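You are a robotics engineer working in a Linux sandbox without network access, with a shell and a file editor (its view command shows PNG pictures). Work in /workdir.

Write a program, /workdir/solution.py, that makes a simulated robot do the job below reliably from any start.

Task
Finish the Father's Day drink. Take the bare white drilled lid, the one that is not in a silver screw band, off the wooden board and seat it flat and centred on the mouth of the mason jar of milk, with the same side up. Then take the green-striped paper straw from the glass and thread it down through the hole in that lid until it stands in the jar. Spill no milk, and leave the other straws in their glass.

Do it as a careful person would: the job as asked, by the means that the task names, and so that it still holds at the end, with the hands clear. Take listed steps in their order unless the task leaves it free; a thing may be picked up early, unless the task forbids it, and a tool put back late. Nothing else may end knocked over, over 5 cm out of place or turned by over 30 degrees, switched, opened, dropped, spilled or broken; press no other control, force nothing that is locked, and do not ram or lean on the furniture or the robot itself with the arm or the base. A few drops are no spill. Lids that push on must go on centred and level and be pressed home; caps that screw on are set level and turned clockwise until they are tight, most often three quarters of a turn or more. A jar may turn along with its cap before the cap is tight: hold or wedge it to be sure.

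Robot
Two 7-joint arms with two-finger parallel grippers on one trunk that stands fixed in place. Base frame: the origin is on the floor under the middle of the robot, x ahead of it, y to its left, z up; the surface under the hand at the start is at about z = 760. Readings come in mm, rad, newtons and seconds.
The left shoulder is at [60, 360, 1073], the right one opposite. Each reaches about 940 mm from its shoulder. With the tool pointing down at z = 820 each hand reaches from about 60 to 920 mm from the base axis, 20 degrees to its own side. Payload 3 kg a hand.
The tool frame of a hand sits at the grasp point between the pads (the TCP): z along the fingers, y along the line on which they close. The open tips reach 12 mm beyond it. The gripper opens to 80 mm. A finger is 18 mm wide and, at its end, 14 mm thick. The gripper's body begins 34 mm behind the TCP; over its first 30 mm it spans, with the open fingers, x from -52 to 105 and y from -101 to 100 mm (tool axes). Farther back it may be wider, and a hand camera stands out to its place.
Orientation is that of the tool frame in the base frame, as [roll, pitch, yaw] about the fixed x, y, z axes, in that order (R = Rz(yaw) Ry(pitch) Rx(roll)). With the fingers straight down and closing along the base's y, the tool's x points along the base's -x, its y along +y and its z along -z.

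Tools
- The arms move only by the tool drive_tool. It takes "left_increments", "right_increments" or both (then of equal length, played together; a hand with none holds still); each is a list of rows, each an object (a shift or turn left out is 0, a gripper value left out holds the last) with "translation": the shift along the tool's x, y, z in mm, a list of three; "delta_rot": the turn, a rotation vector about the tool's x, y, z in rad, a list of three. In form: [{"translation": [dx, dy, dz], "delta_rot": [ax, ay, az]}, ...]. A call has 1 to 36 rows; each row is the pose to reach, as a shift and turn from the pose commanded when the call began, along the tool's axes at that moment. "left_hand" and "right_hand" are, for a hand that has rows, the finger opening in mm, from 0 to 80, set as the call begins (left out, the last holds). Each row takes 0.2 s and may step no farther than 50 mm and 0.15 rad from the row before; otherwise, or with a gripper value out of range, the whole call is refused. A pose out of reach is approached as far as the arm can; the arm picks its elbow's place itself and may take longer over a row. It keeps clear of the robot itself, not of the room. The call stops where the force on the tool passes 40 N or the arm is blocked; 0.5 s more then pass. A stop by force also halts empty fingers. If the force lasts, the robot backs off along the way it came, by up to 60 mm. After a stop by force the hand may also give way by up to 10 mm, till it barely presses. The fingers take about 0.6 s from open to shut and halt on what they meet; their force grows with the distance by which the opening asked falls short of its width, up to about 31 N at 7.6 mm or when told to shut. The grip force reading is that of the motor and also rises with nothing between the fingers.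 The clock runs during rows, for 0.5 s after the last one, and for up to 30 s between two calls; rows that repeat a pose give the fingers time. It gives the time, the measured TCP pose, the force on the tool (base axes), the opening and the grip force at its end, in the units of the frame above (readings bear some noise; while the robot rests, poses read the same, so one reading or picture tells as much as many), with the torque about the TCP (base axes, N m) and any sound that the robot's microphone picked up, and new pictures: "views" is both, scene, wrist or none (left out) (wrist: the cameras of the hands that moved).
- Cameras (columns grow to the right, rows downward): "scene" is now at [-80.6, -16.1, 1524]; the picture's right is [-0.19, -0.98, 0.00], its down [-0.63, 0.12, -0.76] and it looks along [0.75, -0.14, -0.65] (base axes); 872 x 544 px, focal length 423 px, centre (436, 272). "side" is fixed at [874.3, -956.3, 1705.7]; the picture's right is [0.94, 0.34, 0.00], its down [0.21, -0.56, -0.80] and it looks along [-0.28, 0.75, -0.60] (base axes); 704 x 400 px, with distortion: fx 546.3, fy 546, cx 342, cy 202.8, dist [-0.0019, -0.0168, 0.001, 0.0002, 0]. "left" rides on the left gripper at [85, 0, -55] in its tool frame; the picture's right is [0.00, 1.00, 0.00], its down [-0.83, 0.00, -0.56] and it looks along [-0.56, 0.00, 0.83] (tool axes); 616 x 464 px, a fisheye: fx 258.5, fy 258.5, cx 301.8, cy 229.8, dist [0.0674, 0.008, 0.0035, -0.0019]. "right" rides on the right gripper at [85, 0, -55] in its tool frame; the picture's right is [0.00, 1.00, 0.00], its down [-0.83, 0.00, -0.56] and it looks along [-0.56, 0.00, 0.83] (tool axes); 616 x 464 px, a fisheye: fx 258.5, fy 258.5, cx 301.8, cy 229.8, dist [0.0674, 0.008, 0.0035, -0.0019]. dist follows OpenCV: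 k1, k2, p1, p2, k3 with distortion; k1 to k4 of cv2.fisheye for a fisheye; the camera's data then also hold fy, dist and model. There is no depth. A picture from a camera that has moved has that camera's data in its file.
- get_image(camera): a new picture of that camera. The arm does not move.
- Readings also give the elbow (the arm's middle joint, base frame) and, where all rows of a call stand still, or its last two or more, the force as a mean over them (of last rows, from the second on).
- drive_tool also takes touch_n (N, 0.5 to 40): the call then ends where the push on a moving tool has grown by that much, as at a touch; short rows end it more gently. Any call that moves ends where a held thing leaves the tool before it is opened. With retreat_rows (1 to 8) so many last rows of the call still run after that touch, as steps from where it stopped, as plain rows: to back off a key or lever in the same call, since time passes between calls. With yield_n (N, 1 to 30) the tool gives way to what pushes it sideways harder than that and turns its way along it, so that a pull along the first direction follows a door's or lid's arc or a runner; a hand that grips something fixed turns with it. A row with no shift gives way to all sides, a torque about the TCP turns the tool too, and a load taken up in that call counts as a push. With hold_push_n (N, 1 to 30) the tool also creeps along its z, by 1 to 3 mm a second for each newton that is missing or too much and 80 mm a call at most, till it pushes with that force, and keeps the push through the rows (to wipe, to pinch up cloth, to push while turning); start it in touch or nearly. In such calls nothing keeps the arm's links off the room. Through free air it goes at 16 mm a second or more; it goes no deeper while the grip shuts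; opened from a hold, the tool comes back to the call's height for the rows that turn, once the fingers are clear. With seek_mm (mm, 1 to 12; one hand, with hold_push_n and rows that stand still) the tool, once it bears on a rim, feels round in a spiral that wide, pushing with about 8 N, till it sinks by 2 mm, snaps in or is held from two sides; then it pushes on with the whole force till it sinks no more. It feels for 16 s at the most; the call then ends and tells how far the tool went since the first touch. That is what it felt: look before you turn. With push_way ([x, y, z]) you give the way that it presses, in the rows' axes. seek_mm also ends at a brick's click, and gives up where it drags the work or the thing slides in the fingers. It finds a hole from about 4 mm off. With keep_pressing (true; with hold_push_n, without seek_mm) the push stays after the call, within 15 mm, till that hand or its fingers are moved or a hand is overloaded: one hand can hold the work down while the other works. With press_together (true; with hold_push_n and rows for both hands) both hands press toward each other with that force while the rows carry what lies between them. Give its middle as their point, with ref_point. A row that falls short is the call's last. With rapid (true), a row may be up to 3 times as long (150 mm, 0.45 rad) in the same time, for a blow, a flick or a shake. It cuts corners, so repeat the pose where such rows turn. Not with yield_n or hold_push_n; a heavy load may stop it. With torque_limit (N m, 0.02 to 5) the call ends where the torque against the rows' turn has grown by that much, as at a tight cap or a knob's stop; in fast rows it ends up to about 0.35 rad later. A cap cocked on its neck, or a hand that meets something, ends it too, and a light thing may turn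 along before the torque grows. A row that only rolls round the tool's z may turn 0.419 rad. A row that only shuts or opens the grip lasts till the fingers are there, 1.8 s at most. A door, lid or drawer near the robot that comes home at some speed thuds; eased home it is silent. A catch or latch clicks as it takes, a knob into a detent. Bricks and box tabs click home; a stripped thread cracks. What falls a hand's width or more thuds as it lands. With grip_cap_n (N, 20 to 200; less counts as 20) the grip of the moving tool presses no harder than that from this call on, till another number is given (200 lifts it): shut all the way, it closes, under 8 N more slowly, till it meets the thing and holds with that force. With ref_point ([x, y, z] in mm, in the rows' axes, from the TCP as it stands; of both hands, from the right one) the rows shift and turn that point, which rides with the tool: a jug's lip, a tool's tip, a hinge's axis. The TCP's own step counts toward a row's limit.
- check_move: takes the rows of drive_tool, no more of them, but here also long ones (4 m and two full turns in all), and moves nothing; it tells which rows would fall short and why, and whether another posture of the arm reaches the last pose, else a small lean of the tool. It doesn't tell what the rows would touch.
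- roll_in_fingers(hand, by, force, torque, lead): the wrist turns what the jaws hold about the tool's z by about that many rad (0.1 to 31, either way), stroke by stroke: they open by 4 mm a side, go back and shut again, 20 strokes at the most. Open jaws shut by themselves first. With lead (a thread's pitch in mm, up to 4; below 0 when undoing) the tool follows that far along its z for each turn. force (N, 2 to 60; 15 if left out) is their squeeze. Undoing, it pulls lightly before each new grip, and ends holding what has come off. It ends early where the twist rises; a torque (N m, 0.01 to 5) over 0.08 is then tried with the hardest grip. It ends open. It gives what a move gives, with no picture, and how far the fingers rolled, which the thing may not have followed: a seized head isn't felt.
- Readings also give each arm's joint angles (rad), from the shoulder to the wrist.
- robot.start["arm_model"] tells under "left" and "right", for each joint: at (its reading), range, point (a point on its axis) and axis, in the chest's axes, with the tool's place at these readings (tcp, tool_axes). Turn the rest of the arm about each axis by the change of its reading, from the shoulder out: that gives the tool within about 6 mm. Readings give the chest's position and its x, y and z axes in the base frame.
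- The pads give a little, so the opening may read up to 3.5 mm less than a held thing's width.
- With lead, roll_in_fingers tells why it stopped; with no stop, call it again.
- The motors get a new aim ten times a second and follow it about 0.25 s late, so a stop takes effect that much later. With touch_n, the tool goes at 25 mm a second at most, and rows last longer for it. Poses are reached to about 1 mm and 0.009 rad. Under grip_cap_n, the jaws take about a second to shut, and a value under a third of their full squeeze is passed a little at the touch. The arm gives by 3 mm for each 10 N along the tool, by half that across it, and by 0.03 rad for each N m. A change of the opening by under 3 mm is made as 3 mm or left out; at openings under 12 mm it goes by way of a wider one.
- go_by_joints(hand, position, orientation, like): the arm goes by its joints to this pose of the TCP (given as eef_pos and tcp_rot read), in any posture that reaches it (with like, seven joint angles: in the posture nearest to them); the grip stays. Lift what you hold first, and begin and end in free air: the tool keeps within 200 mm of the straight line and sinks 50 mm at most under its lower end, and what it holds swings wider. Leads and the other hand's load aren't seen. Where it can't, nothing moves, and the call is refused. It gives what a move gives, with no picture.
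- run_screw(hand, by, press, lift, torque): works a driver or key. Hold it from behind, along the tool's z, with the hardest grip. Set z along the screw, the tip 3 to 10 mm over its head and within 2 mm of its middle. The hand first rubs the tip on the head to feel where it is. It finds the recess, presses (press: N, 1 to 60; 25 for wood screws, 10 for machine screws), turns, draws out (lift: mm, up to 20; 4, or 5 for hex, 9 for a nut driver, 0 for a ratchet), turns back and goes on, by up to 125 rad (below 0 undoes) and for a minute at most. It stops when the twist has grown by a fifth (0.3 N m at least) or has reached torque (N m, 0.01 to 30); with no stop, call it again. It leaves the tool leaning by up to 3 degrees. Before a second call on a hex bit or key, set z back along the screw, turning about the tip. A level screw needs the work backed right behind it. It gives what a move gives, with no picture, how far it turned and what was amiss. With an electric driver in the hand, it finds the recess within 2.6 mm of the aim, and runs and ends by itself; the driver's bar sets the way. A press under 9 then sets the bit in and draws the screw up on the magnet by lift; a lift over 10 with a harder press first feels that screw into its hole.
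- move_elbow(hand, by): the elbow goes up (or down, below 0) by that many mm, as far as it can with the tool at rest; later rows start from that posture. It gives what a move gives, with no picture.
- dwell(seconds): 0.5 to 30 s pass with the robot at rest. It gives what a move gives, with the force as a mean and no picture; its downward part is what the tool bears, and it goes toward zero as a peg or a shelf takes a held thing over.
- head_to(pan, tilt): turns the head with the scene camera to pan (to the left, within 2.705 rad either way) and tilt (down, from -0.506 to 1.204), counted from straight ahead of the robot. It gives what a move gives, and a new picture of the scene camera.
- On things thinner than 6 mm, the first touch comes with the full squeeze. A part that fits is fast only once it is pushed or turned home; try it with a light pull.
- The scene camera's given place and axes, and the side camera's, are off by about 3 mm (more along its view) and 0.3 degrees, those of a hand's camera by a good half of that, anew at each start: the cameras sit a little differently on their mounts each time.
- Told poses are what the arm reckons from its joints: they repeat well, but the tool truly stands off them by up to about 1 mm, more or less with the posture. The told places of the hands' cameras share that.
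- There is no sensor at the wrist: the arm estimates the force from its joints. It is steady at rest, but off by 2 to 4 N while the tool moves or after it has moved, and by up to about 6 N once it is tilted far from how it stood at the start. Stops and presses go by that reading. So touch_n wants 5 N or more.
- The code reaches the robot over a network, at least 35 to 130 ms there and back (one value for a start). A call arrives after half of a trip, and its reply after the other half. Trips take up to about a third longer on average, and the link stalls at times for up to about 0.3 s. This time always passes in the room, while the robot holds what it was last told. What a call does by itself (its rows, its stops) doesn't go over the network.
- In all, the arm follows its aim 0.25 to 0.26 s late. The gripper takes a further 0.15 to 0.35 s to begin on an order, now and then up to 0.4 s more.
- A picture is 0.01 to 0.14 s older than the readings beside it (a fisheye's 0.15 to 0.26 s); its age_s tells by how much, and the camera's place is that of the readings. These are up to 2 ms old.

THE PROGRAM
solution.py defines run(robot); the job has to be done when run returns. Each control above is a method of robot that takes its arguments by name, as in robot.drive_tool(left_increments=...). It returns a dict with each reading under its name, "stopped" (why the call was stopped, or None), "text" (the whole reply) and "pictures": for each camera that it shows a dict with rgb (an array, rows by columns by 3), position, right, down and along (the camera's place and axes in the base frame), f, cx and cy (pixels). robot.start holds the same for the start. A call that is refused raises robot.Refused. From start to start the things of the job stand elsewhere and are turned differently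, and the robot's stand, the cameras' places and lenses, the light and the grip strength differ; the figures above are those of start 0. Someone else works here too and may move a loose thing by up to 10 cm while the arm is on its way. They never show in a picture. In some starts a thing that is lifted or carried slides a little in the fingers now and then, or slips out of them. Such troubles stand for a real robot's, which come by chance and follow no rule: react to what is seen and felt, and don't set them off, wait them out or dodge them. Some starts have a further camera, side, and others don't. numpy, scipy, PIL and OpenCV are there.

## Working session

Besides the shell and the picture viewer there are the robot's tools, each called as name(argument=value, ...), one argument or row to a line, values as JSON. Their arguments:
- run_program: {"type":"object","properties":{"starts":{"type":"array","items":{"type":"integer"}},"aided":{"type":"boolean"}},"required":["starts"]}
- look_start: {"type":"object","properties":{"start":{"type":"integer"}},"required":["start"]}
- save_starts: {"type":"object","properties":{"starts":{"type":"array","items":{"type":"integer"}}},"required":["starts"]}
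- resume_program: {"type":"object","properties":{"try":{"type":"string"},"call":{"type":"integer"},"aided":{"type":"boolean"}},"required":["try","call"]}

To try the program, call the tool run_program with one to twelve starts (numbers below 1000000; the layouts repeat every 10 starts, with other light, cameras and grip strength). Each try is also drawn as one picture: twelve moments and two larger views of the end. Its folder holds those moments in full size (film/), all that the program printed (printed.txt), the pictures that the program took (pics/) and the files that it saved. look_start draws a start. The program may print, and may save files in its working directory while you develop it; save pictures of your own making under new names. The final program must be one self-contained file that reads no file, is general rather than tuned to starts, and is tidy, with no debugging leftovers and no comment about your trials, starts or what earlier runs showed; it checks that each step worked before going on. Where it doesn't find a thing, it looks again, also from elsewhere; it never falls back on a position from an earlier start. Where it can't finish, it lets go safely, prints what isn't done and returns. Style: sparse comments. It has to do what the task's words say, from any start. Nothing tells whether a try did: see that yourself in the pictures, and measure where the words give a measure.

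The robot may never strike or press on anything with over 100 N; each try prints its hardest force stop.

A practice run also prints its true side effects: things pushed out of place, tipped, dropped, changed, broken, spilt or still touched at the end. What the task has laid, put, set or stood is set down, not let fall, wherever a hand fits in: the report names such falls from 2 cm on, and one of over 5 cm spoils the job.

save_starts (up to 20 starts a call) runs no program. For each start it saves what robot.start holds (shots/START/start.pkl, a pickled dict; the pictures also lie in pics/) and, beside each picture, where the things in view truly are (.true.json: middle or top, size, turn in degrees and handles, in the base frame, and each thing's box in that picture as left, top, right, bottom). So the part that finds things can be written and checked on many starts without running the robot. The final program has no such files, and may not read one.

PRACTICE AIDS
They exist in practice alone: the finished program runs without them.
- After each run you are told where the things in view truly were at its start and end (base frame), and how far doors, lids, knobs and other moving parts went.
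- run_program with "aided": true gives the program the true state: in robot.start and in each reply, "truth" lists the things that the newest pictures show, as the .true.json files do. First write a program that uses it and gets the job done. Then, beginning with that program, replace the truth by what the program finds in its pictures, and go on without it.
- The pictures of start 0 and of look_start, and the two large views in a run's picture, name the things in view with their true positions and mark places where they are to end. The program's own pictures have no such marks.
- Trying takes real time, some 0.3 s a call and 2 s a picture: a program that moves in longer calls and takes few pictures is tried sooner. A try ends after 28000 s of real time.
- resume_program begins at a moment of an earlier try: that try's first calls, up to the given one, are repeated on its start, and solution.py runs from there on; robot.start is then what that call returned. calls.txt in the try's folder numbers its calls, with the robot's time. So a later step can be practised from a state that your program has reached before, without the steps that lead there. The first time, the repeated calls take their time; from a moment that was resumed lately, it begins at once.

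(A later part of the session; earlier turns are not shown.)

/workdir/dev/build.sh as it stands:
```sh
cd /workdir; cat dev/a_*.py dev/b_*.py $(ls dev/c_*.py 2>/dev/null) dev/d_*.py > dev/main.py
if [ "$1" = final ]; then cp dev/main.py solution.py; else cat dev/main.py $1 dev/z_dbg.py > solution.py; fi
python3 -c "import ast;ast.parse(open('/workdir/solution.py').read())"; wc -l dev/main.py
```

```bash
cd /workdir && cat dev/d_job.py; cat dev/z_dbg.py; cat dev/tr.sh; cat dev/common.py; ls dev; ls
```

```text
class Job:
    LOOKOUTS = [((540, 200), (540, -200)), ((680, 260), (680, -130)), ((420, 140), (420, -280))]
    STRAW_SEARCH = [(850, -200), (600, -200), (850, 200), (600, 200)]
    ACROSS = down(-np.pi / 2)
    DEPTH = 25.0
    TRIES = [(0, 0), (0, 0), (0, 0.9), (0, -0.9), (0.9, 0), (-0.9, 0), (0.9, 1.5), (-0.9, -1.5), (-0.9, 1.5), (0.9, -1.5)]

    def __init__(self, robot):
        self.robot = robot
        self.left, self.right = self.hands = Hand(robot, 'left'), Hand(robot, 'right')
        self.overview = [View(robot.start['pictures'][name]) for name in ('scene', 'left', 'right')]
        self.jar = self.jar_picture = self.hole = self.carrier = self.holder = self.upright = None

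    def other(self, hand):
        return self.right if hand is self.left else self.left

    def hand_for(self, point):
        """The hand that does the carrying if it reaches the point, with the other one out of its way."""
        first = self.carrier or self.left
        hand = first if first.reaches(point) else min(self.hands, key=lambda h: apart(point, h.shoulder))
        self.other(hand).park()
        return hand

    def overviews(self):
        """The latest wide pictures while they hold, then new ones from one lookout after another."""
        if self.overview:
            yield self.overview
        for spots in self.LOOKOUTS:
            for hand, spot in zip(self.hands, spots):
                hand.fly(at(spot, TABLE + 370), down(), 80)
            scene = View(self.robot.get_image(camera='scene')['pictures']['scene'])
            self.overview = [scene] + [hand.look() for hand in self.hands]
            yield self.overview

    def pinpoint(self, hand, guess, measure):
        """Looks straight down on a thing twice, half a turn apart, so that the camera's offset cancels."""
        found = []
        for side in (1, -1):
            for _ in range(3):
                rot = down(hand.bearing(guess) + side * np.pi / 2)
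                hand.fly(guess + 205 * UP - rot @ CAMERA, rot, 80)
                centre = measure(hand.look(), guess)
                if centre is None:
                    return None
                guess, beside = centre, apart(centre, guess) > 8
                if not beside:
                    break
            found.append(centre)
        return np.mean(found, 0) if apart(*found) < 12 else None

    def find_jar(self):
        for views in self.overviews():
            for _, guess in ring_peaks(views, WORKTOP, JAR_AFAR, count=1):
                self.carrier = None
                hand = self.hand_for(guess)
                jar = self.pinpoint(hand, at(guess, NECK), jar_from_above)
                if jar is not None:
                    self.jar, self.carrier = at(jar, MOUTH + LID_MIDDLE), hand
                    self.jar_picture = self.look_at_jar()
                    return
        raise Failed('the mason jar was not found')

    def look_at_jar(self):
        self.carrier.fly(self.jar + 18 * UP, self.ACROSS)
        return self.carrier.look()

    def find_lid(self):
        for views in self.overviews():
            peaks = [peak for z in (BOARD, TABLE, MOUTH)
                     for peak in ring_peaks(views, WORKTOP, lid_rings(z + LID_MIDDLE), count=2)]
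            for score, guess in sorted(peaks, key=lambda peak: -peak[0])[:3]:
                if score > 0.4:
                    hand = self.hand_for(guess)
                    lid = self.pinpoint(hand, guess, lid_from_above)
                    if lid is not None:
                        return hand, lid
        raise Failed('the drilled lid was not found')

    def pick_lid(self, hand, lid):
        """Grips the lid by its rim; gives its place from the TCP in tool axes, or None."""
        hand.fly(lid + 45 * UP, self.ACROSS, 80)
        centre, sharpness = concentric(hand.look(), lid, HOLE_RADIUS - 1, HOLE_RADIUS + 1.5, span=5)
        if sharpness < 0.3 or apart(centre, lid) > 6:
            return None
        grasp = lid + (FINGERTIP - LID_MIDDLE) * UP
        if lid[2] < MOUTH - 20:
            hand.move(grasp + 6 * UP, step=20)
            hand.move(grasp - 5 * UP, step=1, touch_n=5)
            if abs(hand.pos[2] - grasp[2]) > 4:
                return None
            grasp[2] = hand.pos[2] + 0.6
        hand.move(grasp, step=8)
        self.overview = None
        hand.grip(2 * LID_RADIUS - 6, 4)
        if not self.holds_lid(hand):
            return None
        offset = hand.rot.T @ (lid - hand.pos)
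        return np.array([offset[0], 0, FINGERTIP - LID_MIDDLE + 0.6])

    @staticmethod
    def holds_lid(hand):
        return hand.squeeze > 8 and hand.opening > 2 * LID_RADIUS - 5

    def carry_lid(self, hand, offset, place):
        """Takes the held lid to just above a place; tells whether it is still held there."""
        here, rot = hand.aim
        hover = place - self.ACROSS @ offset + 7 * UP
        height = max(here[2], hover[2]) + 10
        there = hand.travel([(at(here, height), rot, 40), (at(hover, height), self.ACROSS, 45), (hover, self.ACROSS, 10)])
        return there and self.holds_lid(hand)

    def set_lid(self, hand, offset, place):
        """Lowers the held lid till it is borne, and lets go."""
        drift = at(hand.pos - hand.aim[0], 0)
        hand.move(place - hand.rot @ offset - drift - 3 * UP, step=1.5, touch_n=5)
        hand.grip(80)
        hand.move(hand.pos + 18 * UP, step=10)

    def seat_lid(self):
        self.find_jar()
        for _ in range(10):
            hand, lid = self.find_lid()
            offset = self.pick_lid(hand, lid)
            place = self.jar
            if hand is not self.carrier:
                way = at(self.carrier.shoulder - lid, 0)
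                place = lid + unit(way) * (np.linalg.norm(way) - REACH + 15)
            if offset is None or not self.carry_lid(hand, offset, place):
                hand.grip(80)
                self.overview = None
            elif hand is not self.carrier:
                self.set_lid(hand, offset, place)
            elif jar_shift(self.jar_picture, hand.look(), self.jar) > 3:
                if self.carry_lid(hand, offset, lid):
                    self.set_lid(hand, offset, lid)
                self.find_jar()
            else:
                self.set_lid(hand, offset, place)
                seated = self.pinpoint(hand, self.jar, lid_from_above)
                if seated is not None and apart(seated, self.jar) < 2:
                    self.hole = seated
                    return
        raise Failed('the lid could not be seated')

    def straw_lines(self, places):
        """Likely straws, searched from three sides round one place after another."""
        for place in places:
            self.holder = min(self.hands, key=lambda hand: apart(place, hand.shoulder))
            self.other(self.holder).park()
            views = []
            for back, aside in ((150, -140), (280, 0), (150, 140)):
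                eye = at(place, TABLE + 370) + [-back, aside, 0]
                rot = down(heading(place - eye) / 2, 0.2)
                self.holder.fly(eye - rot @ CAMERA, rot, 40)
                views.append(self.holder.look())
            yield from green_lines(views, around(place, 280))

    def find_straw(self, places):
        """The straw's upper end and its direction from there."""
        for top, axis in self.straw_lines(places):
            views = []
            for roll in (-2.0, -1.0, 0.0):
                self.holder.fly(top - 70 * axis, self.along_straw(axis, roll), 26)
                views.append(self.holder.look())
            line = fit_straw(views, top, axis, 0, 130)
            if line:
                top, axis = line
                return top - max(green_end(view, top, -axis, -40) for view in views) * axis, axis
        raise Failed('the green-striped straw was not found')

    def along_straw(self, axis, roll=0.0):
        return turn(swing(-UP, axis)) @ down(-self.holder.outward * (np.pi / 2 + roll))

    def grip_straw(self):
        """Pinches ever so lightly: the jaws miss small openings by a millimetre, and a hard grip crushes paper."""
        hand = self.holder
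        for _ in range(45):
            hand.grip(12.5, 1)
            hand.grip(2 * STRAW_RADIUS - 0.33)
            if hand.squeeze > 0.9 and hand.opening - hand.squeeze / 4 < 5.3:
                return True
        return False

    def pick_straw(self, top, axis):
        hand, rot = self.holder, self.along_straw(axis)
        hand.fly(top - 70 * axis, rot, 26)
        hand.move(top - 20 * axis, rot, step=25)
        view = hand.look()
        line = fit_straw([view], top, axis, 0, 100)
        if not line or np.linalg.norm(line[0] - top) > 5 or not -14 < green_end(view, line[0], -line[1], -40) < 6:
            return False
        if hand.move(top + self.DEPTH * axis, rot, step=8) and self.grip_straw():
            return True
        hand.move(top - 30 * axis, step=10, opening=26)
        return False

    def clear_view(self, hand, poses):
        """Stays in the first pose that shows the hole well; the lid is a mirror and hides it from some sides."""
        for least in (0.7, 0.45):
            for pos, rot in poses:
                if hand.move(pos, rot):
                    view = hand.look()
                    hole, sharpness = hole_from_side(view, self.hole)
                    if sharpness > least:
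                        return view, hole
        raise Failed('the hole in the lid could not be seen')

    def sight_hole(self):
        """Sets both hand cameras on the hole, crosswise, and places it where their lines of sight meet."""
        holder, watcher = self.holder, self.other(self.holder)
        above = self.hole + (STRAW_LENGTH + 20) * UP
        holder.fly(above, self.along_straw(-UP))
        sights = [self.clear_view(holder, [(above, self.along_straw(-UP, roll)) for roll in (0, 0.3, -0.3)])]
        self.hole = sights[0][1]
        poses = []
        for facing in watcher.outward * np.array([-0.8, -1.0, -0.55]):
            rot = down(facing, 0.9)
            poses.append((self.hole - 200 * level(facing) + 95 * UP - rot @ CAMERA, rot))
        watcher.move(poses[0][0] + [0, 120 * watcher.outward, 20], poses[0][1])
        sights.append(self.clear_view(watcher, poses))
        sides = [unit(np.cross(UP, hole - view.eye)) for view, hole in sights]
        self.hole = np.linalg.solve([*sides, UP], [sides[0] @ sights[0][1], sides[1] @ sights[1][1], self.hole[2]])
        self.upright = holder.aim[1]

    def sight_straw(self):
        """The held straw's tip and direction, and the holding hand's picture."""
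        hand = self.holder
        views = [hand.look(), self.other(hand).look()]
        line = fit_straw(views, hand.pos, hand.rot[:, 2], 15, 90)
        line = line and fit_straw(views, *line, 15, 215)
        if line:
            point, axis = line
            return point + (green_end(views[1], point, axis, 80) + 3) * axis, axis, views[0]
        return None

    def probe_hole(self, above, rot, view):
        """Lowers the tip through the lid; a straw that misses the hole slides up in the fingers or meets the palm."""
        hand = self.holder
        before = stripe_pattern(view, hand.pos, hand.rot[:, 2])
        lowest = self.hole[2] + STRAW_LENGTH - PALM
        stages = [[(above, rot, 4), (at(above, lowest + 4), rot, 4)], [(at(above, lowest - 2), rot, 1)]]
        for legs in stages:
            free = hand.travel(legs, touch_n=6)
            if not free or abs(pattern_shift(before, stripe_pattern(hand.look(), hand.pos, hand.rot[:, 2]))) > 1.2:
                hand.move(at(hand.aim[0], above[2] + 15), step=10)
                return False
        return True

    def feed_straw(self):
        """Draws the straw from the glass and brings its tip into the hole; gives its length below the TCP, or None."""
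        hand = self.holder
        here, rot = hand.aim
        out = here - 135 * rot[:, 2]
        over = self.hole + (STRAW_LENGTH - self.DEPTH + 45) * UP
        hand.travel([(out, rot, 25), (at(out, over[2]), rot, 30), (over, self.upright, 40), (over - 18 * UP, self.upright, 18)])
        misses = 0
        for _ in range(30):
            sight = self.sight_straw()
            if sight is None or misses == len(self.TRIES):
                return None
            tip, axis, view = sight
            gap = tip[2] - self.hole[2]
            tilt = swing(axis, -UP)
            rot = turn(tilt) @ hand.rot
            above = self.hole + [*self.TRIES[misses], 11] - turn(tilt) @ (tip - hand.pos)
            if gap < 5:
                hand.move(hand.aim[0] + (15 - gap) * UP)
            elif apart(lid_from_side(view, self.hole), self.hole) > 8:
                hand.move(hand.aim[0] + 30 * UP)
                self.sight_hole()
            elif apart(tip, self.hole) > 2.5 or np.linalg.norm(tilt) > 0.012:
                hand.move(above + 3 * UP, rot, step=15)
            elif self.probe_hole(above, rot, view):
                return max(above[2] - self.hole[2] - 11, STRAW_LENGTH - PALM + 2)
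            else:
                misses += 1
        return None

    def thread_straw(self):
        places = [np.array([x, y, TABLE]) for x, y in self.STRAW_SEARCH]
        top, axis = self.find_straw(places)
        hand, watcher = self.holder, self.other(self.holder)
        self.sight_hole()
        if not self.pick_straw(top, axis):
            raise Failed('pick')
        length = self.feed_straw()
        watcher.move(watcher.aim[0] + [0, 160 * watcher.outward, 20])
        if length is None:
            raise Failed('feed')
        hand.move(at(hand.aim[0], JAR_FLOOR + length), step=5, touch_n=8)
        hand.grip(30)
        hand.move(hand.aim[0] + 60 * UP, step=15)


def run(robot):
    job = Job(robot)
    try:
        job.seat_lid()
        job.thread_straw()
    except Failed as reason:
        print('Not done:', reason)
    for hand in job.hands:
        hand.park()


# ---------------- debug layer ----------------
import pickle, sys, time, traceback
np.set_printoptions(precision=1, suppress=True, linewidth=200)
LOG, ST, LINES, SEEN = [], {}, [], {}
def say(*a, loud=False):
    s = '%6.1f ' % ST.get('t', 0) + ' '.join(str(x) for x in a); LINES.append(s)
    if loud: print(s)
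def fmt(x):
    if isinstance(x, Hand): return x.side
    if isinstance(x, View): return 'v%d' % x.n
    if isinstance(x, np.ndarray): return np.array2string(x, precision=3 if np.abs(x).max() <= 1.01 else 1) if x.size <= 4 else 'A'
    if isinstance(x, (float, np.floating)): return '%.2f' % x
    if isinstance(x, (list, tuple)): return '(' + ','.join(fmt(y) for y in x) + ')'
    if callable(x): return getattr(x, '__name__', '?')
    if type(x).__name__ == 'Job': return ''
    if hasattr(x, '__dict__'): return '<' + ','.join(fmt(v) for v in x.__dict__.values()) + '>'
    return str(x)
def traced(f, name, args=True):
    def g(*a, **k):
        r = f(*a, **k); say(name, fmt(list(a)) if args else '', '->', fmt(r), TRUTH(name)); return r
    g.__name__ = name
    return g
def TRUTH(name):
    out = ''
    for key, n in (('lid', 'drilled jar lid'), ('jar', 'mason jar'), ('straw', 'paper straw')):
        if key in name and n in SEEN: out += ' T%s=%s/%s' % (key, SEEN[n]['centre'], SEEN[n]['tilt'])
    return out
class Spy:
    def __init__(self, robot):
        self.r = robot; self.Refused = robot.Refused; self.start = robot.start; self.note(robot.start)
    def note(self, reply):
        ST.update(reply)
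        for t in reversed(reply.get('truth') or []): SEEN[t['name']] = t
        if reply.get('stopped'): say('STOP', reply['stopped'][:70])
    def __getattr__(self, k):
        def f(**kw):
            reply = getattr(self.r, k)(**kw); self.note(reply); ST['calls'] = ST.get('calls', 0) + 1; return reply
        return f
_vi = View.__init__
def _view(self, picture):
    _vi(self, picture); self.n = len(LOG); f = sys._getframe(1); names = []
    while f and len(names) < 4: names.append(f.f_code.co_name); f = f.f_back
    tag = [n for n in names if n not in ('look', 'g', '<listcomp>', '_view')][0]
    LOG.append(dict(tag=tag, pic=picture, truth=ST.get('truth'), st={k: v for k, v in ST.items() if k not in ('pictures', 'truth', 'text', 'arm_model')}))
View.__init__ = _view
_tr = Hand.travel
def _travel(self, legs, opening=None, **o):
    ok = _tr(self, legs, opening, **o)
    if not ok: say('  short', self.side, fmt(legs[-1][0]), 'at', fmt(self.pos), 'F', ST[self.side + '_ft_force'], 'call', ST.get('calls'))
    return ok
Hand.travel = _travel
for _n in 'ring_peaks concentric jar_shift green_lines fit_straw pattern_shift green_end fit_lid lid_side_up'.split():
    if _n in globals(): globals()[_n] = traced(globals()[_n], _n, _n not in ('ring_peaks',))
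for _n in [n for n, f in vars(Job).items() if type(f).__name__ == 'function' and n not in ('__init__', 'other', 'hand_for', 'overviews', 'straw_lines', 'along_straw', 'holds_straw')]:
    setattr(Job, _n, traced(getattr(Job, _n), _n.upper().lower() + ':'))
_gr = Hand.grip
def _grip(self, opening, rows=2):
    _gr(self, opening, rows)
    if opening < 10: LINES[-1] += ' (%.1f %.1f)' % (self.opening, self.squeeze)
Hand.grip = _grip
_run = run
def run(robot):
    t0 = time.time()
    try: _run(Spy(robot))
    except Exception: print(traceback.format_exc()[-900:])
    finally:
        pickle.dump(LOG, open('log.pkl', 'wb')); open('trace.txt', 'w').write('\n'.join(LINES) + '\n')
        print('t=%.0f pics=%d real=%.0f' % (ST['t'], len(LOG), time.time() - t0))
# short trace of the straw stage
for r in "$@"; do echo "== $r"; sed -n '/seat_lid/,$p' /workdir/runs/$r/trace.txt | grep -v "ring_peaks\|green_lines\|green_end\|fit_straw\|clear_view\|find_straw\|sight_hole" | sed 's/Tlid.*//; s/(v[0-9,v]*)\?,\[[^>]*->/->/; s/  */ /g' | cut -c1-150; done
import pickle, json, glob, numpy as np, cv2
from PIL import Image
def load(s):
    d=pickle.load(open(f'/workdir/shots/{s}/start.pkl','rb'))
    T={}
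    for f in glob.glob(f'/workdir/shots/{s}/pics/*.true.json'):
        for t in json.load(open(f))['things']: T[t['name']]=t
    return d,T
def project(p,P):
    P=np.asarray(P,float); d=P-p['position']
    x,y,z=d@p['right'],d@p['down'],d@p['along']
    if p.get('model')=='fisheye':
        r=np.hypot(x,y); th=np.arctan2(r,z); k=p['dist']; t2=th*th
        td=th*(1+t2*(k[0]+t2*(k[1]+t2*(k[2]+t2*k[3])))); s=td/np.maximum(r,1e-9)
        return np.stack([p['cx']+p['f']*x*s,p['cy']+p['fy']*y*s],-1)
    x=x/z;y=y/z
    if 'dist' in p:
        k1,k2,p1,p2,k3=p['dist']; r2=x*x+y*y; g=1+r2*(k1+r2*(k2+r2*k3))
        x,y=x*g+2*p1*x*y+p2*(r2+2*x*x), y*g+p1*(r2+2*y*y)+2*p2*x*y
    return np.stack([p['cx']+p['f']*x,p['cy']+p.get('fy',p['f'])*y],-1)
def crop(im,c,h,scale):
    c=np.round(c).astype(int)
    I=Image.fromarray(im).crop((c[0]-h,c[1]-h,c[0]+h,c[1]+h))
    return I.resize((int(2*h*scale),)*2,Image.BICUBIC)
def sheet(ims,n,path):
    ims=[Image.fromarray(i) if isinstance(i,np.ndarray) else i for i in ims]
    w=max(i.size[0] for i in ims);h=max(i.size[1] for i in ims)
    W=Image.new('RGB',(w*n,h*((len(ims)+n-1)//n)))
    for i,im in enumerate(ims): W.paste(im,(w*(i%n),h*(i//n)))
    W.save(path)
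def pic(f):
    p=json.load(open(f.replace('.png','.json')))
    for k in ('position','right','down','along','dist'):
        if k in p: p[k]=np.array(p[k],float)
    p['rgb']=np.array(Image.open(f).convert('RGB'))
    return p
def log(run):
    return pickle.load(open(f'/workdir/runs/{run}/log.pkl','rb'))
def tagged(L,tag):
    return [e for e in L if e['tag']==tag]
def tru(e,name):
    T=[t for t in (e['truth'] or []) if t['name']==name]
    return np.array(T[0]['centre'],float) if T else None
def label(im,t):
    im=np.ascontiguousarray(np.array(im)); cv2.putText(im,str(t),(4,16),0,0.55,(255,255,0),1,cv2.LINE_AA); return im
a_base.py
b_rings.py
build.sh
c_straw.py
common.py
d_job.py
e1.py
e10.py
e11.py
e12.py
e13.py
e14.py
e15.py
e16.py
e17.py
e18.py
e2.py
e3.py
e4.py
e5.py
e6.py
e7.py
e8.py
e9.py
keys.py
lib0.py
lib1.py
main.py
p1.py
p2.py
p3.py
tr.sh
v1.py
v2.py
v3.py
v4.py
view.py
x1.py
x2.py
z_dbg.py
dev
pics
runs
shots
solution.py
start0
```

```bash
cd /workdir && bash dev/build.sh && cat dev/x1.py dev/x2.py && ls runs | tail -20
```

```text
652 dev/main.py

def run(robot):
    L, R = Hand(robot, 'left'), Hand(robot, 'right')
    hole = at(SEEN['drilled jar lid']['centre'], 882)
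    L.park()
    for yaw in (1.57, 2.1, 2.6, 3.14, 3.5):
        R.fly(hole + 185 * UP, down(yaw), 20); R.look(); print(yaw, ST['right_joint angles'], ST['right_elbow'])
    R.move(hole + 185 * UP, down(3.14))
    for b, d, h in ((-1.0, 200, 87), (-1.3, 200, 87), (-1.57, 200, 87), (-1.57, 200, 120)):
        rot = down(b, 0.9); L.fly(hole - d * level(b) + h * UP - rot @ CAMERA, rot); L.look(); print(b, ST['left_joint angles'], ST['left_elbow'])

def run(robot):
    H = Hand(robot, 'right'); rng = np.random.default_rng(0)
    hole = at(SEEN['drilled jar lid']['centre'], 882)
    base, rot = hole + 215 * UP, down(np.pi / 2)
    H.move(base, rot); lever = np.array([0, 0, 175.0])
    def raw(points):
        p0, r0 = raw.aim
        H.drive([{'translation': (r0.T @ (p - p0)).tolist(), 'delta_rot': Rotation.from_matrix(r0.T @ rot).as_rotvec().tolist()} for p in points]); raw.aim = points[-1], rot
        return (H.pos + H.rot @ lever - points[-1] - rot @ lever)[:2]
    raw.aim = H.aim
    for name in ('plain', 'updown', 'updown3'):
        A, B, T = [], [], 0
        for k in range(12):
            p = base + [*rng.uniform(-1, 1, 2), 0]
            if name == 'plain': raw([base + [*rng.uniform(-1, 1, 2), 0]] * 2)
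            t = ST['t']
            A.append(raw([p, p] if name == 'plain' else [p + 8 * UP, p + 4 * UP, p, p] if name == 'updown' else [p + 4 * UP, p])); T += ST['t'] - t
            B.append(raw([p - z * UP for z in (4, 8, 12, 12)]))
            raw([p])
        A, B = np.array(A), np.array(B)
        print(name, 'mean', fmt(A.mean(0)), 'std', fmt(A.std(0)), 'descent change mean', fmt((B - A).mean(0)), 'std', fmt((B - A).std(0)), 'end std', fmt(B.std(0)), round(T / 12, 2))
    for k in range(10):
        H.move(base + [*rng.uniform(-2, 2, 2), rng.uniform(0, 6)], rot); H.look()
030_start22
030_start23
030_start24
030_start25
030_start26
030_start27
030_start28
030_start29
031_start2
031_start21
031_start25
032_start25
033_start21
033_start25
033_start28
034_start25
035_start21
035_start24
035_start28
035_start29
```

run_program(
  starts=[30,31,32,33,36,37],
  aided=true,
)

```text
start 30: the program ran to its end; ended at 155 s after 95 calls; force stops 0; side effects: none; picture: runs/036_start30/film.png
truly, at the start (base frame, mm): drilled jar lid middle [550.0, 170.0, 795.0], turned -90.0 degrees; mason jar middle [461.0, -98.0, 821.0], turned -115.0 degrees; paper straw middle [852.0, -226.0, 858.0], turned -156.0 degrees; bottle cap middle [510.0, -430.0, 977.0], turned -105.0 degrees; original almond milk bottle middle [510.0, -430.0, 871.0], turned -105.0 degrees; screw band middle [653.0, 83.0, 801.0], turned -15.0 degrees; pilot-holed jar lid middle [653.0, 83.0, 796.0], turned -15.0 degrees; drill chuck middle [753.0, 94.0, 796.0], turned to -0.0 degrees (shut 0.0, open 360.0); pine backing board middle [591.0, 240.0, 776.0], turned -90.0 degrees; clippers handle middle [663.0, -200.0, 765.0], turned to 20.0 degrees (shut 0.0, open 20.0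); drill trigger middle [842.0, 105.0, 795.0], slid to -0.0 (shut 0.0, open 7.0); wire clippers middle [699.0, -212.0, 765.0], turned 70.0 degrees
truly, at the end (base frame, mm): drilled jar lid middle [461.0, -98.0, 882.0], turned -98.0 degrees; mason jar middle [461.0, -98.0, 821.0], turned -115.0 degrees; paper straw middle [461.0, -98.0, 863.0], turned -158.0 degrees; bottle cap middle [510.0, -430.0, 977.0], turned -105.0 degrees; original almond milk bottle middle [510.0, -430.0, 871.0], turned -105.0 degrees; chalk marker middle [532.0, 531.0, 768.0], turned -86.0 degrees; marker cap middle [582.0, 535.0, 768.0], turned -86.0 degrees; tall chalkboard sticker middle [491.0, 610.0, 761.0], turned -94.0 degrees; pine backing board middle [591.0, 240.0, 776.0], turned -90.0 degrees
truly, parts that move: drill chuck turns from 0 (shut) to 360 (open) degrees: -0 at the start, -0 to -0 on the way, -0 at the end; clippers handle turns from 0 (shut) to 20 (open) degrees: 20 at the start, 20 to 20 on the way, 20 at the end; drill trigger slides from 0 (shut) to 7 (open) mm: -0 at the start, -0 to -0 on the way, -0 at the end; drill speed switch slides from 0 (shut) to 9 (open) mm: 0 at the start, 0 to 0 on the way, 0 at the end; drill direction switch slides from -4 (shut) to 4 (open) mm: 4 at the start, 4 to 4 on the way, 4 at the end
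t=154 pics=27 real=225

start 31: the program ran to its end; ended at 159 s after 89 calls; force stops 0; side effects: straw was pushed out of place; picture: runs/036_start31/film.png
truly, at the start (base frame, mm): drilled jar lid middle [650.0, 220.0, 795.0], turned -90.0 degrees; mason jar middle [604.0, -231.0, 821.0], turned -24.0 degrees; paper straw middle [952.0, -176.0, 858.0], turned -156.0 degrees; bottle cap middle [610.0, -380.0, 977.0], turned -105.0 degrees; original almond milk bottle middle [610.0, -380.0, 871.0], turned -105.0 degrees; screw band middle [753.0, 133.0, 801.0], turned -15.0 degrees; pilot-holed jar lid middle [753.0, 133.0, 796.0], turned -15.0 degrees; pine backing board middle [691.0, 290.0, 776.0], turned -90.0 degrees; drill chuck middle [853.0, 144.0, 796.0], turned to -0.0 degrees (shut 0.0, open 360.0)
truly, at the end (base frame, mm): drilled jar lid middle [605.0, -230.0, 882.0], turned -90.0 degrees; mason jar middle [604.0, -231.0, 821.0], turned -24.0 degrees; paper straw middle [604.0, -230.0, 863.0], turned -158.0 degrees; bottle cap middle [610.0, -380.0, 977.0], turned -105.0 degrees; original almond milk bottle middle [610.0, -380.0, 871.0], turned -105.0 degrees
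truly, parts that move: drill chuck turns from 0 (shut) to 360 (open) degrees: -0 at the start, -0 to -0 on the way, -0 at the end; clippers handle turns from 0 (shut) to 20 (open) degrees: 20 at the start, 20 to 20 on the way, 20 at the end; kitchen scale tare button slides from 0 (shut) to 2 (open) mm: -0 at the start, -0 to -0 on the way, -0 at the end; drill trigger slides from 0 (shut) to 7 (open) mm: -0 at the start, -0 to -0 on the way, -0 at the end; drill direction switch slides from -4 (shut) to 4 (open) mm: 4 at the start, 4 to 4 on the way, 4 at the end; drill speed switch slides from 0 (shut) to 9 (open) mm: 0 at the start, 0 to 0 on the way, 0 at the end
t=159 pics=33 real=239

start 32: the program ran to its end; ended at 130 s after 82 calls; force stops 0; side effects: none; picture: runs/036_start32/film.png
truly, at the start (base frame, mm): drilled jar lid middle [550.0, 220.0, 795.0], turned -90.0 degrees; mason jar middle [466.0, -124.0, 821.0], turned 103.0 degrees; paper straw middle [852.0, -176.0, 858.0], turned -156.0 degrees; bottle cap middle [510.0, -380.0, 977.0], turned -105.0 degrees; original almond milk bottle middle [510.0, -380.0, 871.0], turned -105.0 degrees; screw band middle [653.0, 133.0, 801.0], turned -15.0 degrees; pine backing board middle [591.0, 290.0, 776.0], turned -90.0 degrees; pilot-holed jar lid middle [653.0, 133.0, 796.0], turned -15.0 degrees; drill chuck middle [753.0, 144.0, 796.0], turned to -0.0 degrees (shut 0.0, open 360.0)
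truly, at the end (base frame, mm): drilled jar lid middle [466.0, -126.0, 882.0], turned -74.0 degrees; mason jar middle [466.0, -124.0, 821.0], turned 103.0 degrees; paper straw middle [466.0, -125.0, 863.0], turned -158.0 degrees; bottle cap middle [510.0, -380.0, 977.0], turned -105.0 degrees; original almond milk bottle middle [510.0, -380.0, 871.0], turned -105.0 degrees; chalk marker middle [532.0, 581.0, 768.0], turned -86.0 degrees; pine backing board middle [591.0, 290.0, 776.0], turned -90.0 degrees; marker cap middle [583.0, 585.0, 768.0], turned -86.0 degrees; kitchen scale tare button middle [664.0, -520.0, 779.0], slid to -0.0 (shut 0.0, open 2.0)
truly, parts that move: drill chuck turns from 0 (shut) to 360 (open) degrees: -0 at the start, -0 to -0 on the way, -0 at the end; kitchen scale tare button slides from 0 (shut) to 2 (open) mm: -0 at the start, -0 to -0 on the way, -0 at the end; clippers handle turns from 0 (shut) to 20 (open) degrees: 20 at the start, 20 to 20 on the way, 20 at the end; drill speed switch slides from 0 (shut) to 9 (open) mm: 0 at the start, 0 to 0 on the way, 0 at the end; drill trigger slides from 0 (shut) to 7 (open) mm: -0 at the start, -0 to -0 on the way, -0 at the end; drill direction switch slides from -4 (shut) to 4 (open) mm: 4 at the start, 4 to 4 on the way, 4 at the end
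t=130 pics=31 real=203

start 33: the program ran to its end; ended at 146 s after 92 calls; force stops 0; side effects: none; picture: runs/036_start33/film.png
truly, at the start (base frame, mm): drilled jar lid middle [600.0, 170.0, 795.0], turned -90.0 degrees; mason jar middle [515.0, -103.0, 821.0], turned 158.0 degrees; paper straw middle [902.0, -226.0, 858.0], turned -156.0 degrees; bottle cap middle [560.0, -430.0, 977.0], turned -105.0 degrees; screw band middle [703.0, 83.0, 801.0], turned -15.0 degrees; original almond milk bottle middle [560.0, -430.0, 871.0], turned -105.0 degrees; pilot-holed jar lid middle [703.0, 83.0, 796.0], turned -15.0 degrees; drill chuck middle [803.0, 94.0, 796.0], turned to -0.0 degrees (shut 0.0, open 360.0); pine backing board middle [641.0, 240.0, 776.0], turned -90.0 degrees; drill speed switch middle [865.0, 30.0, 794.0], slid to 0.0 (shut 0.0, open 9.0); drill trigger middle [892.0, 105.0, 795.0], slid to -0.0 (shut 0.0, open 7.0); cordless drill middle [918.0, 105.0, 794.0], turned 153.0 degrees; clippers handle middle [713.0, -200.0, 765.0], turned to 20.0 degrees (shut 0.0, open 20.0)
truly, at the end (base frame, mm): drilled jar lid middle [515.0, -104.0, 882.0], turned -90.0 degrees; mason jar middle [515.0, -103.0, 821.0], turned 158.0 degrees; paper straw middle [515.0, -104.0, 863.0], turned -158.0 degrees; bottle cap middle [560.0, -430.0, 977.0], turned -105.0 degrees; original almond milk bottle middle [560.0, -430.0, 871.0], turned -105.0 degrees; chalk marker middle [582.0, 531.0, 768.0], turned -86.0 degrees; tall chalkboard sticker middle [541.0, 610.0, 761.0], turned -94.0 degrees; marker cap middle [632.0, 535.0, 768.0], turned -86.0 degrees
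truly, parts that move: drill chuck turns from 0 (shut) to 360 (open) degrees: -0 at the start, -0 to -0 on the way, -0 at the end; drill speed switch slides from 0 (shut) to 9 (open) mm: 0 at the start, 0 to 0 on the way, 0 at the end; drill trigger slides from 0 (shut) to 7 (open) mm: -0 at the start, -0 to -0 on the way, -0 at the end; clippers handle turns from 0 (shut) to 20 (open) degrees: 20 at the start, 20 to 20 on the way, 20 at the end; drill direction switch slides from -4 (shut) to 4 (open) mm: 4 at the start, 4 to 4 on the way, 4 at the end; kitchen scale tare button slides from 0 (shut) to 2 (open) mm: -0 at the start, -0 to -0 on the way, -0 at the end
t=146 pics=30 real=230

start 36: the program ran to its end; ended at 160 s after 107 calls; force stops 0; side effects: none; picture: runs/036_start36/film.png
truly, at the start (base frame, mm): drilled jar lid middle [600.0, 220.0, 795.0], turned -90.0 degrees; mason jar middle [495.0, -94.0, 821.0], turned -82.0 degrees; paper straw middle [902.0, -176.0, 858.0], turned -156.0 degrees; bottle cap middle [560.0, -380.0, 977.0], turned -105.0 degrees; original almond milk bottle middle [560.0, -380.0, 871.0], turned -105.0 degrees; screw band middle [703.0, 133.0, 801.0], turned -15.0 degrees; pilot-holed jar lid middle [703.0, 133.0, 796.0], turned -15.0 degrees; pine backing board middle [641.0, 290.0, 776.0], turned -90.0 degrees; drill chuck middle [803.0, 144.0, 796.0], turned to -0.0 degrees (shut 0.0, open 360.0); drill speed switch middle [865.0, 81.0, 794.0], slid to 0.0 (shut 0.0, open 9.0)
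truly, at the end (base frame, mm): drilled jar lid middle [495.0, -94.0, 882.0], turned -106.0 degrees; mason jar middle [495.0, -94.0, 821.0], turned -82.0 degrees; paper straw middle [495.0, -94.0, 863.0], turned -158.0 degrees; bottle cap middle [560.0, -380.0, 977.0], turned -105.0 degrees; original almond milk bottle middle [560.0, -380.0, 871.0], turned -105.0 degrees; chalk marker middle [582.0, 581.0, 768.0], turned -86.0 degrees; pine backing board middle [641.0, 290.0, 776.0], turned -90.0 degrees
truly, parts that move: drill chuck turns from 0 (shut) to 360 (open) degrees: -0 at the start, -0 to -0 on the way, -0 at the end; drill speed switch slides from 0 (shut) to 9 (open) mm: 0 at the start, 0 to 0 on the way, 0 at the end; clippers handle turns from 0 (shut) to 20 (open) degrees: 20 at the start, 20 to 20 on the way, 20 at the end; drill trigger slides from 0 (shut) to 7 (open) mm: -0 at the start, -0 to -0 on the way, -0 at the end; drill direction switch slides from -4 (shut) to 4 (open) mm: 4 at the start, 4 to 4 on the way, 4 at the end; kitchen scale tare button slides from 0 (shut) to 2 (open) mm: -0 at the start, -0 to -0 on the way, -0 at the end
t=160 pics=37 real=250

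start 37: the program ran to its end; ended at 153 s after 94 calls; force stops 0; side effects: none; picture: runs/036_start37/film.png
truly, at the start (base frame, mm): drilled jar lid middle [600.0, 170.0, 795.0], turned -90.0 degrees; mason jar middle [480.0, -78.0, 821.0], turned 159.0 degrees; paper straw middle [902.0, -226.0, 858.0], turned -156.0 degrees; bottle cap middle [560.0, -430.0, 977.0], turned -105.0 degrees; original almond milk bottle middle [560.0, -430.0, 871.0], turned -105.0 degrees; screw band middle [703.0, 83.0, 801.0], turned -15.0 degrees; pilot-holed jar lid middle [703.0, 83.0, 796.0], turned -15.0 degrees; pine backing board middle [641.0, 240.0, 776.0], turned -90.0 degrees; centre punch middle [716.0, -348.0, 765.0], turned -15.0 degrees; clippers handle middle [713.0, -200.0, 765.0], turned to 20.0 degrees (shut 0.0, open 20.0); wire clippers middle [749.0, -212.0, 765.0], turned 70.0 degrees; paper straw middle [903.0, -194.0, 859.0], turned 110.0 degrees; paper straw middle [937.0, -227.0, 859.0], turned -70.0 degrees
truly, at the end (base frame, mm): drilled jar lid middle [479.0, -78.0, 882.0], turned -100.0 degrees; mason jar middle [480.0, -78.0, 821.0], turned 159.0 degrees; paper straw middle [478.0, -79.0, 863.0], turned -157.0 degrees; bottle cap middle [560.0, -430.0, 977.0], turned -105.0 degrees; original almond milk bottle middle [560.0, -430.0, 871.0], turned -105.0 degrees; chalk marker middle [582.0, 531.0, 768.0], turned -86.0 degrees; tall chalkboard sticker middle [541.0, 610.0, 761.0], turned -94.0 degrees; marker cap middle [632.0, 535.0, 768.0], turned -86.0 degrees
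truly, parts that move: clippers handle turns from 0 (shut) to 20 (open) degrees: 20 at the start, 20 to 20 on the way, 20 at the end; drill chuck turns from 0 (shut) to 360 (open) degrees: -0 at the start, -0 to -0 on the way, -0 at the end; drill speed switch slides from 0 (shut) to 9 (open) mm: 0 at the start, 0 to 0 on the way, 0 at the end; drill trigger slides from 0 (shut) to 7 (open) mm: -0 at the start, -0 to -0 on the way, -0 at the end; drill direction switch slides from -4 (shut) to 4 (open) mm: 4 at the start, 4 to 4 on the way, 4 at the end; kitchen scale tare button slides from 0 (shut) to 2 (open) mm: -0 at the start, -0 to -0 on the way, -0 at the end
t=153 pics=30 real=240
```

```bash
cd /workdir && bash dev/tr.sh 036_start31 036_start32 | cut -c1-170; grep -n "pinpoint\|pick_lid\|set_lid\|jar_shift" runs/036_start32/trace.txt | cut -c1-220
```

```text
== 036_start31
 96.1 seat_lid: () -> None 
 113.7 concentric -> ([ 605.9 -234.6 882. ],0.85) 
 118.9 concentric -> ([ 602.4 -230.6 882. ],0.90) 
 129.9 grip_straw: () -> True Tstraw=[954.0, -175.0, 859.0]/25
 129.9 pick_straw: (,[ 916.7 -190.3 942.8],[ 0.404 0.134 -0.905]) -> True Tstraw=[954.0, -175.0, 859.0]/25
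 135.5 sight_straw: () -> ([ 607.3 -215.8 910.4],[-0.001 0.1 -0.995],v27) Tstraw=[605.0, -223.0, 1014.0]/6
 137.4 sight_straw: () -> ([ 606.7 -234.6 895.2],[ 0.004 -0.002 -1. ],v29) Tstraw=[605.0, -230.0, 1000.0]/0
 139.6 pattern_shift (A,A) -> -0.50 
 141.6 pattern_shift (A,A) -> -0.75 
 141.6 probe_hole: (,[ 604.5 -234.7 1065.5],A,v29) -> True 
 141.6 feed_straw: () -> 172.52 Tstraw=[604.0, -230.0, 976.0]/0
 151.7 thread_straw: () -> None Tstraw=[604.0, -230.0, 863.0]/0
== 036_start32
 57.4 seat_lid: () -> None 
 78.5 concentric -> ([ 463.2 -123.4 882. ],0.93) 
 83.9 concentric -> ([ 465.7 -124.6 882. ],0.78) 
 102.1 grip_straw: () -> True Tstraw=[852.0, -175.0, 858.0]/26
 102.1 pick_straw: (,[ 809.1 -185.8 949.3],[ 0.4 0.13 -0.907]) -> True Tstraw=[852.0, -175.0, 858.0]/26
 106.5 sight_straw: () -> ([ 460.5 -115.4 885.4],[ 0.003 0.026 -1. ],v23) Tstraw=[464.0, -122.0, 987.0]/2
 107.8 sight_straw: () -> ([ 460.5 -115.3 895.9],[ 0.005 0.025 -1. ],v25) Tstraw=[464.0, -122.0, 998.0]/2
 109.0 sight_straw: () -> ([ 464. -122.4 896. ],[ 0.004 -0.002 -1. ],v27) Tstraw=[467.0, -126.0, 998.0]/0
 112.1 pattern_shift (A,A) -> -0.50 
 114.2 pattern_shift (A,A) -> -0.50 
 114.2 probe_hole: (,[ 466.5 -123.2 1088.5],A,v27) -> True 
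 114.2 feed_straw: () -> 195.53 Tstraw=[467.0, -126.0, 949.0]/0
 123.0 thread_straw: () -> None Tstraw=[466.0, -125.0, 863.0]/0
8:  11.7 pinpoint: (,left,[ 466.5 -116.5  868. ],jar_from_above) -> [ 467.  -123.9  868. ] 
20:  29.3 pinpoint: (,left,[553.5 228.5 795. ],lid_from_above) -> [550.8 220.3 795. ] 
25:  39.2 pick_lid: (,left,[550.8 220.3 795. ]) -> [ 0.1  0.  10.6]  Tlid=[551.0, 220.0, 795.0]/0
27:  42.5 jar_shift (v6,v11,[ 467.  -123.9  882. ]) -> 0.00  Tjar=[466.0, -124.0, 821.0]/0
30:  47.2 set_lid: (,left,[ 0.1  0.  10.6],[ 467.  -123.9  882. ]) -> None  Tlid=[467.0, -126.0, 882.0]/0
35:  57.4 pinpoint: (,left,[ 467.  -123.9  882. ],lid_from_above) -> [ 468.1 -125.5  882. ] 
```

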